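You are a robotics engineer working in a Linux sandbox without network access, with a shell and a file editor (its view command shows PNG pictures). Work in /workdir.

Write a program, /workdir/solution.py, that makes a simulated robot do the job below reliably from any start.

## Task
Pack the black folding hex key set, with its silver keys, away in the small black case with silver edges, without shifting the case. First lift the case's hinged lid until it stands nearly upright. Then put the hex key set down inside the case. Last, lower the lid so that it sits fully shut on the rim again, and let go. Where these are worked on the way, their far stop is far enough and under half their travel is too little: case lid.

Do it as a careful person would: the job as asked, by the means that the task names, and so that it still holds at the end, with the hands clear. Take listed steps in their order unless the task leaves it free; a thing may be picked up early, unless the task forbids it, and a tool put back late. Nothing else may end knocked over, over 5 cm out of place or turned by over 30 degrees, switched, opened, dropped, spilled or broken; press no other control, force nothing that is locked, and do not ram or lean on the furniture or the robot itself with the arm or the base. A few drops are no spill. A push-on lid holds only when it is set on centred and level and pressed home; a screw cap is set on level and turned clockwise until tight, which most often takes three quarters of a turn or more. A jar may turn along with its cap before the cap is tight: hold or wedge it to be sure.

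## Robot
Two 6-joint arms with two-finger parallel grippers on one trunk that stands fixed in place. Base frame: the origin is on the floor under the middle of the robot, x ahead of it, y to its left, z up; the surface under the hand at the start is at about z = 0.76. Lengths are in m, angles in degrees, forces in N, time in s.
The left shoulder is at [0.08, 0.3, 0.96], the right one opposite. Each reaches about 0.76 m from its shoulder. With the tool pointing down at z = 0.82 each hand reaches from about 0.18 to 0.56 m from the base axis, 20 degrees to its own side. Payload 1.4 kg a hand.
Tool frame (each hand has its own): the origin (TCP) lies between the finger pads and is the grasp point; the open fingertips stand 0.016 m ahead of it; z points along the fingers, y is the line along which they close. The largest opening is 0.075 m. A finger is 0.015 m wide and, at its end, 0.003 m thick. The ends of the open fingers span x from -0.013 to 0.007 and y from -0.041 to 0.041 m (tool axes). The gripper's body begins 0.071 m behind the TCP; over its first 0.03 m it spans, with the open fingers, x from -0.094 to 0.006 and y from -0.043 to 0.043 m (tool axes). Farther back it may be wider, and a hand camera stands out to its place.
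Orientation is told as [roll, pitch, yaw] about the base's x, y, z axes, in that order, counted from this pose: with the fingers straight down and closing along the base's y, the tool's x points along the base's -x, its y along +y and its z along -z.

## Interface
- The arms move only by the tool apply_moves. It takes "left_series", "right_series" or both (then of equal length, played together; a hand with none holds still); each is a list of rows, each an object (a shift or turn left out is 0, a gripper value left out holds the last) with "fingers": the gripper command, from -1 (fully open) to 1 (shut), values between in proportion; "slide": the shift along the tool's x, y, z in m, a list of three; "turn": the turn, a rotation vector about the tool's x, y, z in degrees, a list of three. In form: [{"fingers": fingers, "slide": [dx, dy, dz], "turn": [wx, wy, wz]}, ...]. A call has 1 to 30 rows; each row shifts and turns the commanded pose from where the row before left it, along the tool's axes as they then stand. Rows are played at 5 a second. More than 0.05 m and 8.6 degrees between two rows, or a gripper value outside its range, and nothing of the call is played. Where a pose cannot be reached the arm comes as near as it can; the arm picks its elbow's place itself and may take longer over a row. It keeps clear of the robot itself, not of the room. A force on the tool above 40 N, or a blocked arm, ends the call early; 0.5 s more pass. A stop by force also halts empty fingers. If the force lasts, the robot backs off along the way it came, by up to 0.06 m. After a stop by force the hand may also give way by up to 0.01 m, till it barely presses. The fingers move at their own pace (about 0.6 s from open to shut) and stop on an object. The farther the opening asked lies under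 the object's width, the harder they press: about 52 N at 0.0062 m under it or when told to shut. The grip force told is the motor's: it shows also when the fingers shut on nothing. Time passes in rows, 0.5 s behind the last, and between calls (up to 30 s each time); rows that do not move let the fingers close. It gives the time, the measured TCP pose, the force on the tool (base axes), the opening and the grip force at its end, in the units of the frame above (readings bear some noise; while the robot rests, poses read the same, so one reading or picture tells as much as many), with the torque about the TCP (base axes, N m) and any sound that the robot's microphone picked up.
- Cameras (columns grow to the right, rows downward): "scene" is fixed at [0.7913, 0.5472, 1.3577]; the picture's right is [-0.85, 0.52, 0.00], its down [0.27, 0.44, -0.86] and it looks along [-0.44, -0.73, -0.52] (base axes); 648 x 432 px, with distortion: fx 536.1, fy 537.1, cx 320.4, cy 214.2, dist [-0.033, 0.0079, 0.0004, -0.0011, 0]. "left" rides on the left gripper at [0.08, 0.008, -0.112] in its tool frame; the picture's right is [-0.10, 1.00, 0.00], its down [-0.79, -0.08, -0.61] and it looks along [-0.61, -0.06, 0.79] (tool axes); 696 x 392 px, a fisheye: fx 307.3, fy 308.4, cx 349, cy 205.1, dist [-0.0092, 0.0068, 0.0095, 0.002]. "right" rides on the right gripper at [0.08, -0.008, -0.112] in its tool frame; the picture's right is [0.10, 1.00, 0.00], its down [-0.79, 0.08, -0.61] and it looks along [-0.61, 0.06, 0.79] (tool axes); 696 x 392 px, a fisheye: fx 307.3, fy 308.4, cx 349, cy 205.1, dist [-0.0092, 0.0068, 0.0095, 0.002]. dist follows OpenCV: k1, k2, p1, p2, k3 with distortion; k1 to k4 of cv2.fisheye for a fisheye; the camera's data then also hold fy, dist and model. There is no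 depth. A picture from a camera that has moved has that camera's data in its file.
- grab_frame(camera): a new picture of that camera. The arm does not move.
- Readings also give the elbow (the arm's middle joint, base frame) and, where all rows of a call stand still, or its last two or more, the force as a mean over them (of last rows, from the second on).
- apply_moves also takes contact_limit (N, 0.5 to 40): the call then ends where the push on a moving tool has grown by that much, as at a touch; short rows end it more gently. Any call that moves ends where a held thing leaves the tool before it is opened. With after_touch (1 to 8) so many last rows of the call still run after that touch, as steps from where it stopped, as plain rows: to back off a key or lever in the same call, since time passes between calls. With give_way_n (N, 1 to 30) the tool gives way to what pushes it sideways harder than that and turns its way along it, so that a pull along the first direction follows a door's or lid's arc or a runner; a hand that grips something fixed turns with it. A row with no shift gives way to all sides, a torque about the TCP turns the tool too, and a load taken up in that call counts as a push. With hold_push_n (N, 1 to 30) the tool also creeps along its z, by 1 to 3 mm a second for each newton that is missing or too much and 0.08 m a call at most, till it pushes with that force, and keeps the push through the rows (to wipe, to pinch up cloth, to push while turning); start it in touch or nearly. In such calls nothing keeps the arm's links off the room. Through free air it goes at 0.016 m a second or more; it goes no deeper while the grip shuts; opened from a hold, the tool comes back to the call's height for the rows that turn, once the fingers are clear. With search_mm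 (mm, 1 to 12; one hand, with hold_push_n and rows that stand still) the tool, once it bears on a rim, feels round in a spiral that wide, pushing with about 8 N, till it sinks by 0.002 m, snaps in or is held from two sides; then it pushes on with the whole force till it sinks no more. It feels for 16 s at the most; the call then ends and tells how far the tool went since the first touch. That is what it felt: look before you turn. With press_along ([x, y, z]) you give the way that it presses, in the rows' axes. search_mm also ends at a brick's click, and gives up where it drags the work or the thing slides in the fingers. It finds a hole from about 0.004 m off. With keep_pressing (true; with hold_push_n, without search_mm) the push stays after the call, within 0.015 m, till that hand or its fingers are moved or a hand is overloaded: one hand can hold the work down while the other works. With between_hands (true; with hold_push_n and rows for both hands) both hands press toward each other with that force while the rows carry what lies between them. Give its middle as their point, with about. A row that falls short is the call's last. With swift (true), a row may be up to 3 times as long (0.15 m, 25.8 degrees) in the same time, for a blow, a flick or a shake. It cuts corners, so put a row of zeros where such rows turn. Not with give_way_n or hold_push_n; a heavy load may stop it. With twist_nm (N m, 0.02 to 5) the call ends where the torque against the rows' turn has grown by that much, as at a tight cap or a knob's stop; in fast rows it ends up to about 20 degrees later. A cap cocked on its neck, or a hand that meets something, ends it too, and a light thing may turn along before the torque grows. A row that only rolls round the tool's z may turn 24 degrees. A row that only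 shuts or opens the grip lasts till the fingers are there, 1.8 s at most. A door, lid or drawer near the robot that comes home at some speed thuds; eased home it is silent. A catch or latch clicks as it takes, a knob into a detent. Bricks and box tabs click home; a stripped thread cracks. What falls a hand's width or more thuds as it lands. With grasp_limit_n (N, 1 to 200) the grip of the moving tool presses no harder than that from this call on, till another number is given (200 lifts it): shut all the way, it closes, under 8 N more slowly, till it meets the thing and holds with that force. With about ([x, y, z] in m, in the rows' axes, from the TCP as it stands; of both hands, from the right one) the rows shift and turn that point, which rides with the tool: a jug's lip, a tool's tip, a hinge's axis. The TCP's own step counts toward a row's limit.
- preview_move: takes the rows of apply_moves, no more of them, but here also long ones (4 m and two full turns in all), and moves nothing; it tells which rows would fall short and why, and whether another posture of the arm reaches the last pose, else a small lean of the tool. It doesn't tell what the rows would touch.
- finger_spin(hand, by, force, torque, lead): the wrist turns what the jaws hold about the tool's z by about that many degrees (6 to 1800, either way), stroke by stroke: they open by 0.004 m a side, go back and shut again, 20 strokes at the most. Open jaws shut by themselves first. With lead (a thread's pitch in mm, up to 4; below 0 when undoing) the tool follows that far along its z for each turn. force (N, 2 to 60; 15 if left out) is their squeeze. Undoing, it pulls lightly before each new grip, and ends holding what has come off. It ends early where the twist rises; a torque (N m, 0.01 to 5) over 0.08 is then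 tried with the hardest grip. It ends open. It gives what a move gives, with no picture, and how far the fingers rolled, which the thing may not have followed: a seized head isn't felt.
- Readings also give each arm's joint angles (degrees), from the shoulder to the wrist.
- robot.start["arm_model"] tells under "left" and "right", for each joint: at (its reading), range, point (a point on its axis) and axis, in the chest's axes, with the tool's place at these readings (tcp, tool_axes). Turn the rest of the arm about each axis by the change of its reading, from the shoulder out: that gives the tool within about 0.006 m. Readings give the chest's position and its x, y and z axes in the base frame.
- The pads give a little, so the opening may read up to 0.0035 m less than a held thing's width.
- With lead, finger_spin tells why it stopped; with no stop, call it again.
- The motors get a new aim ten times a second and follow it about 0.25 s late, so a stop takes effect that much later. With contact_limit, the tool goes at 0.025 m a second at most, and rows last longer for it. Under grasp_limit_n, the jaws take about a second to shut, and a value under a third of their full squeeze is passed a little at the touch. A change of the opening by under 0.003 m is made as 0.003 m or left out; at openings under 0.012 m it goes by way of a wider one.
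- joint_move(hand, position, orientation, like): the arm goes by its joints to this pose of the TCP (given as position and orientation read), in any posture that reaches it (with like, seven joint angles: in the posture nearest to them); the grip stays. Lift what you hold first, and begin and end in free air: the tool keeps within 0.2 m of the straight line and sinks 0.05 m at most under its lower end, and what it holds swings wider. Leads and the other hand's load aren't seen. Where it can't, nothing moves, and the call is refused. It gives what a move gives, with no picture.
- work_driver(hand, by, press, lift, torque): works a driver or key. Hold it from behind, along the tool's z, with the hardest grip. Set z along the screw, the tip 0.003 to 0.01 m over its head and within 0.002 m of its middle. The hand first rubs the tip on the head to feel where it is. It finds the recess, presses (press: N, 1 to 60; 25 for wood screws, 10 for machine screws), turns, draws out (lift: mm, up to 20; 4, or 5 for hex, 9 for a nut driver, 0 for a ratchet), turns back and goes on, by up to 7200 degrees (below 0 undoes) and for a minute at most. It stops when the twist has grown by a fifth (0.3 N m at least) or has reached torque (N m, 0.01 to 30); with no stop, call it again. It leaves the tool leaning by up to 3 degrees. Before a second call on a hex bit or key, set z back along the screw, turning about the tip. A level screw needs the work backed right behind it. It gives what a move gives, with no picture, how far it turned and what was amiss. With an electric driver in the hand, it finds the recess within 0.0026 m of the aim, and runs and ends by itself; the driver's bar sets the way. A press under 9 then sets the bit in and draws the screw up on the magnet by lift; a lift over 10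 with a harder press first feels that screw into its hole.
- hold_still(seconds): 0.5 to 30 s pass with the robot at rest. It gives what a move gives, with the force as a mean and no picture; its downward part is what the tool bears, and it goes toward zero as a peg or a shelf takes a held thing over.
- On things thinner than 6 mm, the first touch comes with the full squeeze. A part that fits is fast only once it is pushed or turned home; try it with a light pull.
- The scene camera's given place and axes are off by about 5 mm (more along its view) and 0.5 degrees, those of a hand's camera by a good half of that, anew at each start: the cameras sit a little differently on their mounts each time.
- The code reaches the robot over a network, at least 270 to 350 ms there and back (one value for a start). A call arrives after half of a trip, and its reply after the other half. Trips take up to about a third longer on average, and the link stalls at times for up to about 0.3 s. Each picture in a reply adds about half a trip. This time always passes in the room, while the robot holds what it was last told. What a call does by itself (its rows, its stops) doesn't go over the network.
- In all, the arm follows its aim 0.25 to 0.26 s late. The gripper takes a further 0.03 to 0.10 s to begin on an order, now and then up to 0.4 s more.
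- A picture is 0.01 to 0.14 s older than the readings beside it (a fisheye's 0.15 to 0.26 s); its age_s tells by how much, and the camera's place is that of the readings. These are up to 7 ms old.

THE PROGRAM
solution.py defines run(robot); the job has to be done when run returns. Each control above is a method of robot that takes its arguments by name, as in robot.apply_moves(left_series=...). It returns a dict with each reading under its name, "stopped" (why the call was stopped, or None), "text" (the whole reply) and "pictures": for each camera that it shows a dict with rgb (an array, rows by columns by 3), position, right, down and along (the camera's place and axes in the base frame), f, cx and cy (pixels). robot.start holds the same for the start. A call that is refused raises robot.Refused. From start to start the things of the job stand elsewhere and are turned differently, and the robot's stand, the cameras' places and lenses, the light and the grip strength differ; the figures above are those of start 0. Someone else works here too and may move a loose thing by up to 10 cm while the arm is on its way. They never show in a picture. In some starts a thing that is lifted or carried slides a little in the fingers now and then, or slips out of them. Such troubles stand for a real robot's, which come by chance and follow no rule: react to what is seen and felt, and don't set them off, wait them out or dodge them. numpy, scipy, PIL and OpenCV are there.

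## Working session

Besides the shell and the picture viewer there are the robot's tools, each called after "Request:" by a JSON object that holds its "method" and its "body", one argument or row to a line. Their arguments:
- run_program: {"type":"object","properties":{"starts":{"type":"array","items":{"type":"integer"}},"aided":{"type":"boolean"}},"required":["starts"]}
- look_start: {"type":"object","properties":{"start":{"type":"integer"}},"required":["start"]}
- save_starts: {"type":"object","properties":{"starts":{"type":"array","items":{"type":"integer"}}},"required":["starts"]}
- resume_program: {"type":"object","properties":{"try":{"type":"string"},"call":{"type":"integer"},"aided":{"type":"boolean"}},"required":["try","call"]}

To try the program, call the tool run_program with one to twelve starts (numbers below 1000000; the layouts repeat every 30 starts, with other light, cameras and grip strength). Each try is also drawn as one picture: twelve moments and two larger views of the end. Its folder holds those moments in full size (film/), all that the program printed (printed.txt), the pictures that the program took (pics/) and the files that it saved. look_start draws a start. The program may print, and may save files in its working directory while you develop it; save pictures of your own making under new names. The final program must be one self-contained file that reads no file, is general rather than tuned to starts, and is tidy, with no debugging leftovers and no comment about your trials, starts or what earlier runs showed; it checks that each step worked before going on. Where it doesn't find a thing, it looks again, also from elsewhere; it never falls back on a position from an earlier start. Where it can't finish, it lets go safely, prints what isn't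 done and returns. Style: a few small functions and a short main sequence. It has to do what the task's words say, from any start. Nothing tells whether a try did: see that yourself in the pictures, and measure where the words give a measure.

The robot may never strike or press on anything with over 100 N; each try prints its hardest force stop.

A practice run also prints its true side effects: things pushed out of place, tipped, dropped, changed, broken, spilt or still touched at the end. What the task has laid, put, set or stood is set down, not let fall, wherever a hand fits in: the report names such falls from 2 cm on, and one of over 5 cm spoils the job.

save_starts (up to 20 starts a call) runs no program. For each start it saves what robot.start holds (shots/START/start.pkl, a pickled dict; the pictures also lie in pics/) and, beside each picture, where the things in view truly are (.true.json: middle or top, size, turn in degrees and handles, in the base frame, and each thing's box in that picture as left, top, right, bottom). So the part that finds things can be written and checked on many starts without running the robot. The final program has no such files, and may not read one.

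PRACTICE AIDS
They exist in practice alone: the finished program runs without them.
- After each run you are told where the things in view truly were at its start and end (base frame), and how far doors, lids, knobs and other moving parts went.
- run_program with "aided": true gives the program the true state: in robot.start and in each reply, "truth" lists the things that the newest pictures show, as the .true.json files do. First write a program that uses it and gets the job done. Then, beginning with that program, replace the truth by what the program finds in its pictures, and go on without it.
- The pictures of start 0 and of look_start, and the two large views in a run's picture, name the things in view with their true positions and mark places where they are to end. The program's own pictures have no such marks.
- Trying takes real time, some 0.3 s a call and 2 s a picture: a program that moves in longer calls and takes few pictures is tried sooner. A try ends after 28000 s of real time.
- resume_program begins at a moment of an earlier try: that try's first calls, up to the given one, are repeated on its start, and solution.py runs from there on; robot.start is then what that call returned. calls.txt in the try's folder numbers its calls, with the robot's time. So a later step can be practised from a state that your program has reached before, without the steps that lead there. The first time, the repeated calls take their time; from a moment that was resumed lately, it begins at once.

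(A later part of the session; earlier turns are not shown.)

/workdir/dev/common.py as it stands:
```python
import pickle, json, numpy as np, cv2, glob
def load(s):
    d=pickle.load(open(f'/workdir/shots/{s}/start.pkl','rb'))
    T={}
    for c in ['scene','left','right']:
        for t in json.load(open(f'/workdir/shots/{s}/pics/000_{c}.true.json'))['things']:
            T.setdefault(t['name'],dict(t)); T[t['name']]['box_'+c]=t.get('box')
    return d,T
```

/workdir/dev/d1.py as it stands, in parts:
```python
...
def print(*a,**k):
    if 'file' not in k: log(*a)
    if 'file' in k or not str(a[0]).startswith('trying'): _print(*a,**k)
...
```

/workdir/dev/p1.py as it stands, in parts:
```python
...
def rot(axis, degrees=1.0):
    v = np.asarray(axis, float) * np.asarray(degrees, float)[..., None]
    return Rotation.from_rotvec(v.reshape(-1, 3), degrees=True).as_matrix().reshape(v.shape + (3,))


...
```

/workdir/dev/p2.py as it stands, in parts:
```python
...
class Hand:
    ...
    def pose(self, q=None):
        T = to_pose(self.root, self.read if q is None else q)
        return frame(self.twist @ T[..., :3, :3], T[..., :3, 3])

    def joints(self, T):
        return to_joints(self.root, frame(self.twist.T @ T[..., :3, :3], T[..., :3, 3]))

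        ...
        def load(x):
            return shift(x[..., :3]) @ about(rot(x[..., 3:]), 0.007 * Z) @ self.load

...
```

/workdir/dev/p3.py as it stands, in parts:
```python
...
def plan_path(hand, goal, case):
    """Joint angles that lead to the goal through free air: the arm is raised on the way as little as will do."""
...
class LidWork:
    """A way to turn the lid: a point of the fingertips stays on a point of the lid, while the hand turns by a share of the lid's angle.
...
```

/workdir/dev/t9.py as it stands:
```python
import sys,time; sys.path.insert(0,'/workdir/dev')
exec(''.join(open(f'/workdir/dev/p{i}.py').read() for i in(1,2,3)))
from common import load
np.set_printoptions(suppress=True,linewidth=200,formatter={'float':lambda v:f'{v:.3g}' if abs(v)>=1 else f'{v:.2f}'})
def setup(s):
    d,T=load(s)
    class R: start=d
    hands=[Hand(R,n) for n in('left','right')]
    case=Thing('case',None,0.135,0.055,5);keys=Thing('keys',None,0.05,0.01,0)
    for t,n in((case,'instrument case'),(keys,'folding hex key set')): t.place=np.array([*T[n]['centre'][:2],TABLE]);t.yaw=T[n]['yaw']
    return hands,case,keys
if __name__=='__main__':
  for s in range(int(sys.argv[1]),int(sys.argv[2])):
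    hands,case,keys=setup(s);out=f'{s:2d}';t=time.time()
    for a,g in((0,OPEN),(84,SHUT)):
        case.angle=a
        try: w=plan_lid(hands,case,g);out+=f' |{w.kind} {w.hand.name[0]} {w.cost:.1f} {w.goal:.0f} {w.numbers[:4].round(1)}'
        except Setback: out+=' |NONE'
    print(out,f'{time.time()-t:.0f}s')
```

View /workdir/viz/low.png

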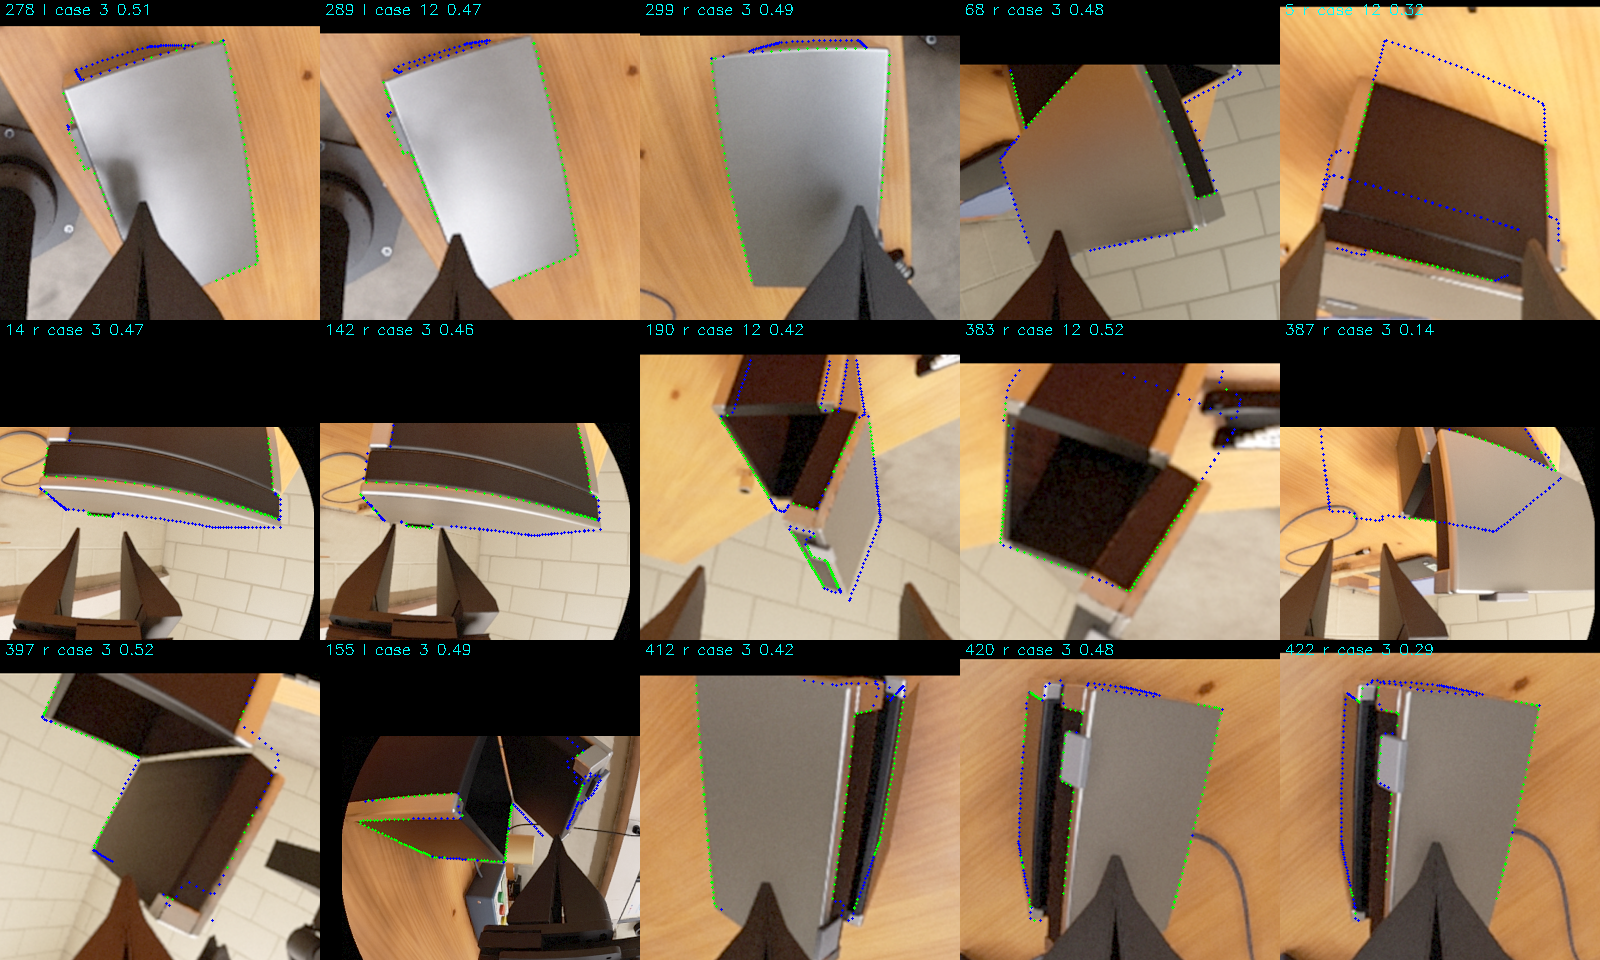

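```bash
cd /workdir/dev; cat > /tmp/r.py <<'E'
from t9 import *
import pickle
J=pickle.load(open('../runs/016_start24/joints.pkl','rb'))
hands,case,keys=setup(24);h=hands[0]
last=[j for j in J if j[0]=='left'][-1];h.read=last[3];h.aim=last[2];h.gap=0
print(h.read,h.pose()[:3,3]);case.angle=48
w=LidWork('lift',h,case,86);w.numbers=np.array([-24.1,-4,-84.6,-0.1,0.3,0])
g=h.joints(w.pose(48,0.04));print(g,h.pose(g)[:3,3])
for c in plan_path(h,g,case):
    print('corner',c,h.pose(c)[:3,3], Rotation.from_matrix(h.pose(c)[:3,:3] @ rot(Y, 180)).as_euler('xyz', degrees=True))
print(h.pose(np.linspace(h.read,g,8))[:,:3,3]*1000)
E
PYTHONPATH=. python3 /tmp/r.py; sed -n '1,12p' ../runs/016_start25/log.txt | cut -c1-170;  grep -n "^\[15[0-5]\]" ../runs/016_start24/log.txt | cut -c1-150
```

```text
[3] search case 0 q0.96 [648.3 28.5 759.7 448.9 0.1 0.0 0.0 0.0]
[3] CYCLE 0 6 0.003 lid -0 case [0.0 0.0 0.0] y0 hex [-69.6 145.8 10.0] y124 t0
[3] plan pinch right 2.0 48.0 [1.3 -60.1 0.7 0.0 0.0 0.0]
[3] r grip 0.075 {} -> 0.0752 lid -0 case [0.0 0.0 0.0] y0 hex [-69.6 145.8 10.0] y124 t0
[4] r travel [34.0 51.0 36.0 40.0 -11.0 16.0] [0.0 -0.6 1.2 -1.6 0.4 -0.0]
[5] r case 12 q0.32 [] [6.6 15.1 7.2 -0.9 6.3 -3.9 -1.4 0.0] a0.0 lid -0 case [0.0 0.0 0.0] y0 hex [-69.6 145.8 10.0] y124 t0
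[6] search case 0 q0.81 [647.7 30.0 759.8 449.0 0.0 -0.0 0.0 0.0]
[6] trying again: the case was not where it had been
[6] plan pinch right 2.0 48.0 [1.4 -59.9 0.6 0.0 0.0 0.0]
[6] r grip 0.075 {} -> 0.0752 lid -0 case [0.0 0.0 0.0] y0 hex [-69.6 145.8 10.0] y124 t0
[7] r travel [34.0 51.0 36.0 41.0 -12.0 16.0] [-0.1 -0.4 0.6 -0.7 0.4 -0.3]
[8] r case 12 q0.87 [] [-0.6 6.9 17.7 -0.5 5.4 -4.2 -0.9 0.0] a0.0 lid -0 case [0.0 0.0 0.0] y0 hex [-69.6 145.8 10.0] y124 t0
155:[150] trying again: it found no way there; nothing moved
156:[150] plan lift left 0.1 86.0 [-24.1 -4.0 -84.6 -0.1 0.3 0.0]
157:[151] l grip 0.075 {} -> 0.0747 lid 48 case [-1.2 1.9 0.0] y-2 hex [-59.3 -124.2 10.0] y4 t0
158:[152] l travel [-12.0 26.0 86.0 9.0 -19.0 -86.0] [0.1 -0.9 -0.2 0.2 0.2 -0.1]
159:[153] l case 12 q0.78 [0.78] [1.1 1.9 0.5 0.1 0.0 0.0 0.0 -7.2] a47.8 lid 48 case [-1.2 1.9 0.0] y-2 hex [-59.3 -124.2 10.0] y4 t0
160:[153] plan lift left 0.1 86.0 [-24.1 -4.0 -84.6 -0.1 0.3 0.0]
161:[154] l grip 0 {} -> 0.0 lid 48 case [-1.2 1.9 0.0] y-2 hex [-59.3 -124.2 10.0] y4 t0
162:[155] trying again: it found no way there; nothing moved
163:[155] Traceback (most recent call last):
174:[155] end lid 48 case [-1.2 1.9 0.0] y-2 hex [-59.3 -124.2 10.0] y4 t0Traceback (most recent call last):
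  File "/tmp/r.py", line 1, in <module>
    from t9 import *
  File "/workdir/dev/t9.py", line 2, in <module>
    exec(''.join(open(f'/workdir/dev/p{i}.py').read() for i in(1,2,3)))
    ~~~~^^^^^^^^^^^^^^^^^^^^^^^^^^^^^^^^^^^^^^^^^^^^^^^^^^^^^^^^^^^^^^^
  File "<string>", line 6, in <module>
ModuleNotFoundError: No module named 'cv2'
```

```bash
cd /workdir/dev; cp /tmp/r.py t15.py; python3 t15.py
```

```text
[-12.3 22.1 86.3 9.3 -18.4 -85.8] [0.55 0.10 0.98]
[-6.92 61.6 79 -69.7 -42 -88.2] [0.62 0.09 0.91]
corner [-12.3 18.1 86.3 9.3 -18.4 -85.8] [0.55 0.10 1.01] [-54.3 7.67 60.4]
corner [-6.92 57.6 79 -69.7 -42 -88.2] [0.62 0.09 0.94] [-97 -8.04 41.7]
corner [-6.92 61.6 79 -69.7 -42 -88.2] [0.62 0.09 0.91] [-94 -5.39 41.3]
[[548 97.3 978]
 [576 90.2 972]
 [598 85.3 964]
 [615 82.4 956]
 [625 81.4 946]
 [629 82.1 934]
 [626 84.1 921]
 [618 87.2 905]]
```

```bash
cd /workdir/dev; cat t11.py; export OMP_NUM_THREADS=1 OPENBLAS_NUM_THREADS=1; (python3 t11.py 0 15 > /tmp/a.txt &  python3 t11.py 15 30 > /tmp/b.txt; wait); cat /tmp/a.txt /tmp/b.txt | cut -c1-200
```

```text
from t9 import *
for s in range(int(sys.argv[1]),int(sys.argv[2])):
    hands,case,keys=setup(s);case.angle=83;out=f'{s:2d}';t=time.time()
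    res=[(*plan_pick(h,keys,case),h) for h in hands]
    c,x,h=min(res,key=lambda r:r[0])
    load=inv(grasp(x));down,above,pc=placing(case,load,x[None,4:])
    kp=place(inv(case.pose)@down[0]@load,KEYS_POINTS)
    mid=place(inv(case.pose)@down[0]@load,KEYS_MIDDLE)[0]
    print(out,[round(r[0],1) for r in res],h.name[0],'u%.0f tilt%.0f %d lean%.0f|hd%.0f sl%.0f roll%.0f'%(x[0]*1e3,x[1],np.sign(x[2]),*x[3:7]),x[7:]*1e3,'pick%.1f place%.1f low%.0f mid%.0f'%(pick_cost(h,keys,case,x[None])[0],pc[0],kp[:,2].min()*1e3,mid[2]*1e3),f'{time.time()-t:.0f}s',flush=True)
 0 [np.float64(19.8), np.float64(9.9)] r u37 tilt40 -1 lean-6|hd-3 sl-30 roll13 [11.7 -2.88] pick0.8 place9.0 low30 mid64 3s
 1 [np.float64(7.0), np.float64(9.0)] l u-36 tilt-28 -1 lean20|hd208 sl51 roll-57 [2.29 -1.81] pick1.8 place5.1 low9 mid57 3s
 2 [np.float64(43.0), np.float64(9.5)] r u33 tilt-14 1 lean-9|hd8 sl-46 roll8 [-5.14 -3.21] pick0.4 place9.0 low22 mid63 3s
 3 [np.float64(5.4), np.float64(4.4)] r u37 tilt6 1 lean-3|hd177 sl-51 roll-16 [-19.1 -0.19] pick0.2 place4.1 low10 mid55 3s
 4 [np.float64(7.4), np.float64(24.8)] l u-37 tilt-22 -1 lean-19|hd202 sl52 roll-49 [7.47 -0.95] pick1.1 place5.9 low11 mid58 3s
 5 [np.float64(18.4), np.float64(5.3)] r u-37 tilt-15 -1 lean3|hd178 sl50 roll-15 [-11.2 -2.41] pick0.2 place5.1 low14 mid58 3s
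 6 [np.float64(18.3), np.float64(7.7)] r u-33 tilt-41 1 lean11|hd172 sl44 roll-19 [7.09 2.4] pick1.1 place6.5 low17 mid60 3s
 7 [np.float64(9.2), np.float64(19.8)] l u-37 tilt6 -1 lean17|hd186 sl52 roll-14 [0.06 -4.57] pick1.0 place8.2 low20 mid64 3s
 8 [np.float64(38.7), np.float64(33.2)] r u-37 tilt-24 -1 lean-21|hd-2 sl41 roll-79 [-26.6 -14.4] pick1.6 place30.6 low64 mid107 3s
 9 [np.float64(62.8), np.float64(70.1)] l u-37 tilt-40 1 lean20|hd185 sl35 roll63 [17.3 -11.6] pick2.1 place59.5 low126 mid167 3s
10 [np.float64(53.3), np.float64(16.0)] r u36 tilt-28 1 lean21|hd4 sl-38 roll5 [-6.45 -8.32] pick1.4 place14.4 low37 mid74 3s
11 [np.float64(13.1), np.float64(23.2)] l u35 tilt-20 1 lean1|hd176 sl-45 roll-15 [2.77 -4.09] pick0.2 place12.2 low29 mid71 3s
12 [np.float64(6.4), np.float64(5.5)] r u-37 tilt-4 -1 lean-5|hd1 sl48 roll16 [-14.1 0.26] pick0.3 place4.8 low13 mid56 3s
13 [np.float64(14.5), np.float64(32.2)] l u37 tilt-33 1 lean0|hd10 sl-30 roll13 [-0.05 -4.19] pick0.4 place14.1 low38 mid73 3s
14 [np.float64(14.9), np.float64(121.0)] l u-37 tilt-46 1 lean11|hd-21 sl44 roll51 [2.33 -2.46] pick2.3 place12.5 low27 mid72 3s
15 [np.float64(13.9), np.float64(36.8)] l u36 tilt-34 1 lean-4|hd171 sl-21 roll-8 [-9.26 -5.24] pick0.3 place13.6 low44 mid72 3s
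16 [np.float64(4.5), np.float64(7.8)] l u37 tilt4 1 lean-2|hd9 sl-50 roll14 [-6.71 -1.84] pick0.2 place4.3 low12 mid55 3s
17 [np.float64(10.9), np.float64(24.3)] l u-37 tilt-21 -1 lean9|hd-13 sl52 roll61 [-5.77 -3.38] pick0.4 place10.0 low21 mid68 3s
18 [np.float64(19.5), np.float64(13.0)] r u-30 tilt11 -1 lean22|hd188 sl47 roll-8 [-1.65 -5.71] pick1.4 place11.6 low27 mid69 3s
19 [np.float64(32.1), np.float64(7.4)] r u37 tilt-7 1 lean-8|hd8 sl-39 roll12 [9.67 -3.17] pick0.5 place6.7 low21 mid60 3s
20 [np.float64(48.8), np.float64(34.3)] r u-17 tilt-38 1 lean-14|hd-3 sl-32 roll2 [-24.5 -14.9] pick0.8 place32.7 low78 mid111 3s
21 [np.float64(13.7), np.float64(4.0)] r u37 tilt22 1 lean-9|hd188 sl-52 roll-18 [4.17 2.27] pick0.8 place3.2 low5 mid49 3s
22 [np.float64(11.6), np.float64(12.2)] l u37 tilt-1 1 lean-22|hd-0 sl-46 roll35 [-7.58 2.72] pick1.4 place10.2 low22 mid67 3s
23 [np.float64(42.5), np.float64(86.1)] l u-37 tilt-33 -1 lean-16|hd6 sl52 roll-95 [-7.68 -2.9] pick2.9 place39.4 low78 mid125 3s
24 [np.float64(13.6), np.float64(102.3)] l u35 tilt41 -1 lean4|hd14 sl-52 roll70 [-4.95 -4.19] pick0.8 place12.6 low25 mid72 3s
25 [np.float64(20.5), np.float64(43.2)] l u37 tilt33 1 lean19|hd-28 sl-35 roll-69 [14.8 -8.2] pick2.2 place18.3 low43 mid84 3s
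26 [np.float64(11.8), np.float64(15.3)] l u37 tilt0 1 lean22|hd181 sl-43 roll-12 [-0.17 -6.11] pick1.4 place10.4 low28 mid68 3s
27 [np.float64(8.5), np.float64(31.1)] l u37 tilt-16 1 lean3|hd169 sl-48 roll-6 [7.49 -4.24] pick0.3 place8.2 low20 mid61 3s
28 [np.float64(39.4), np.float64(225.7)] l u-32 tilt-34 -1 lean22|hd20 sl34 roll-62 [-19.2 -1.76] pick16.6 place22.8 low51 mid92 3s
29 [np.float64(29.8), np.float64(7.7)] r u-37 tilt-28 1 lean6|hd5 sl30 roll12 [2.52 -0.76] pick0.3 place7.3 low27 mid61 3s
```

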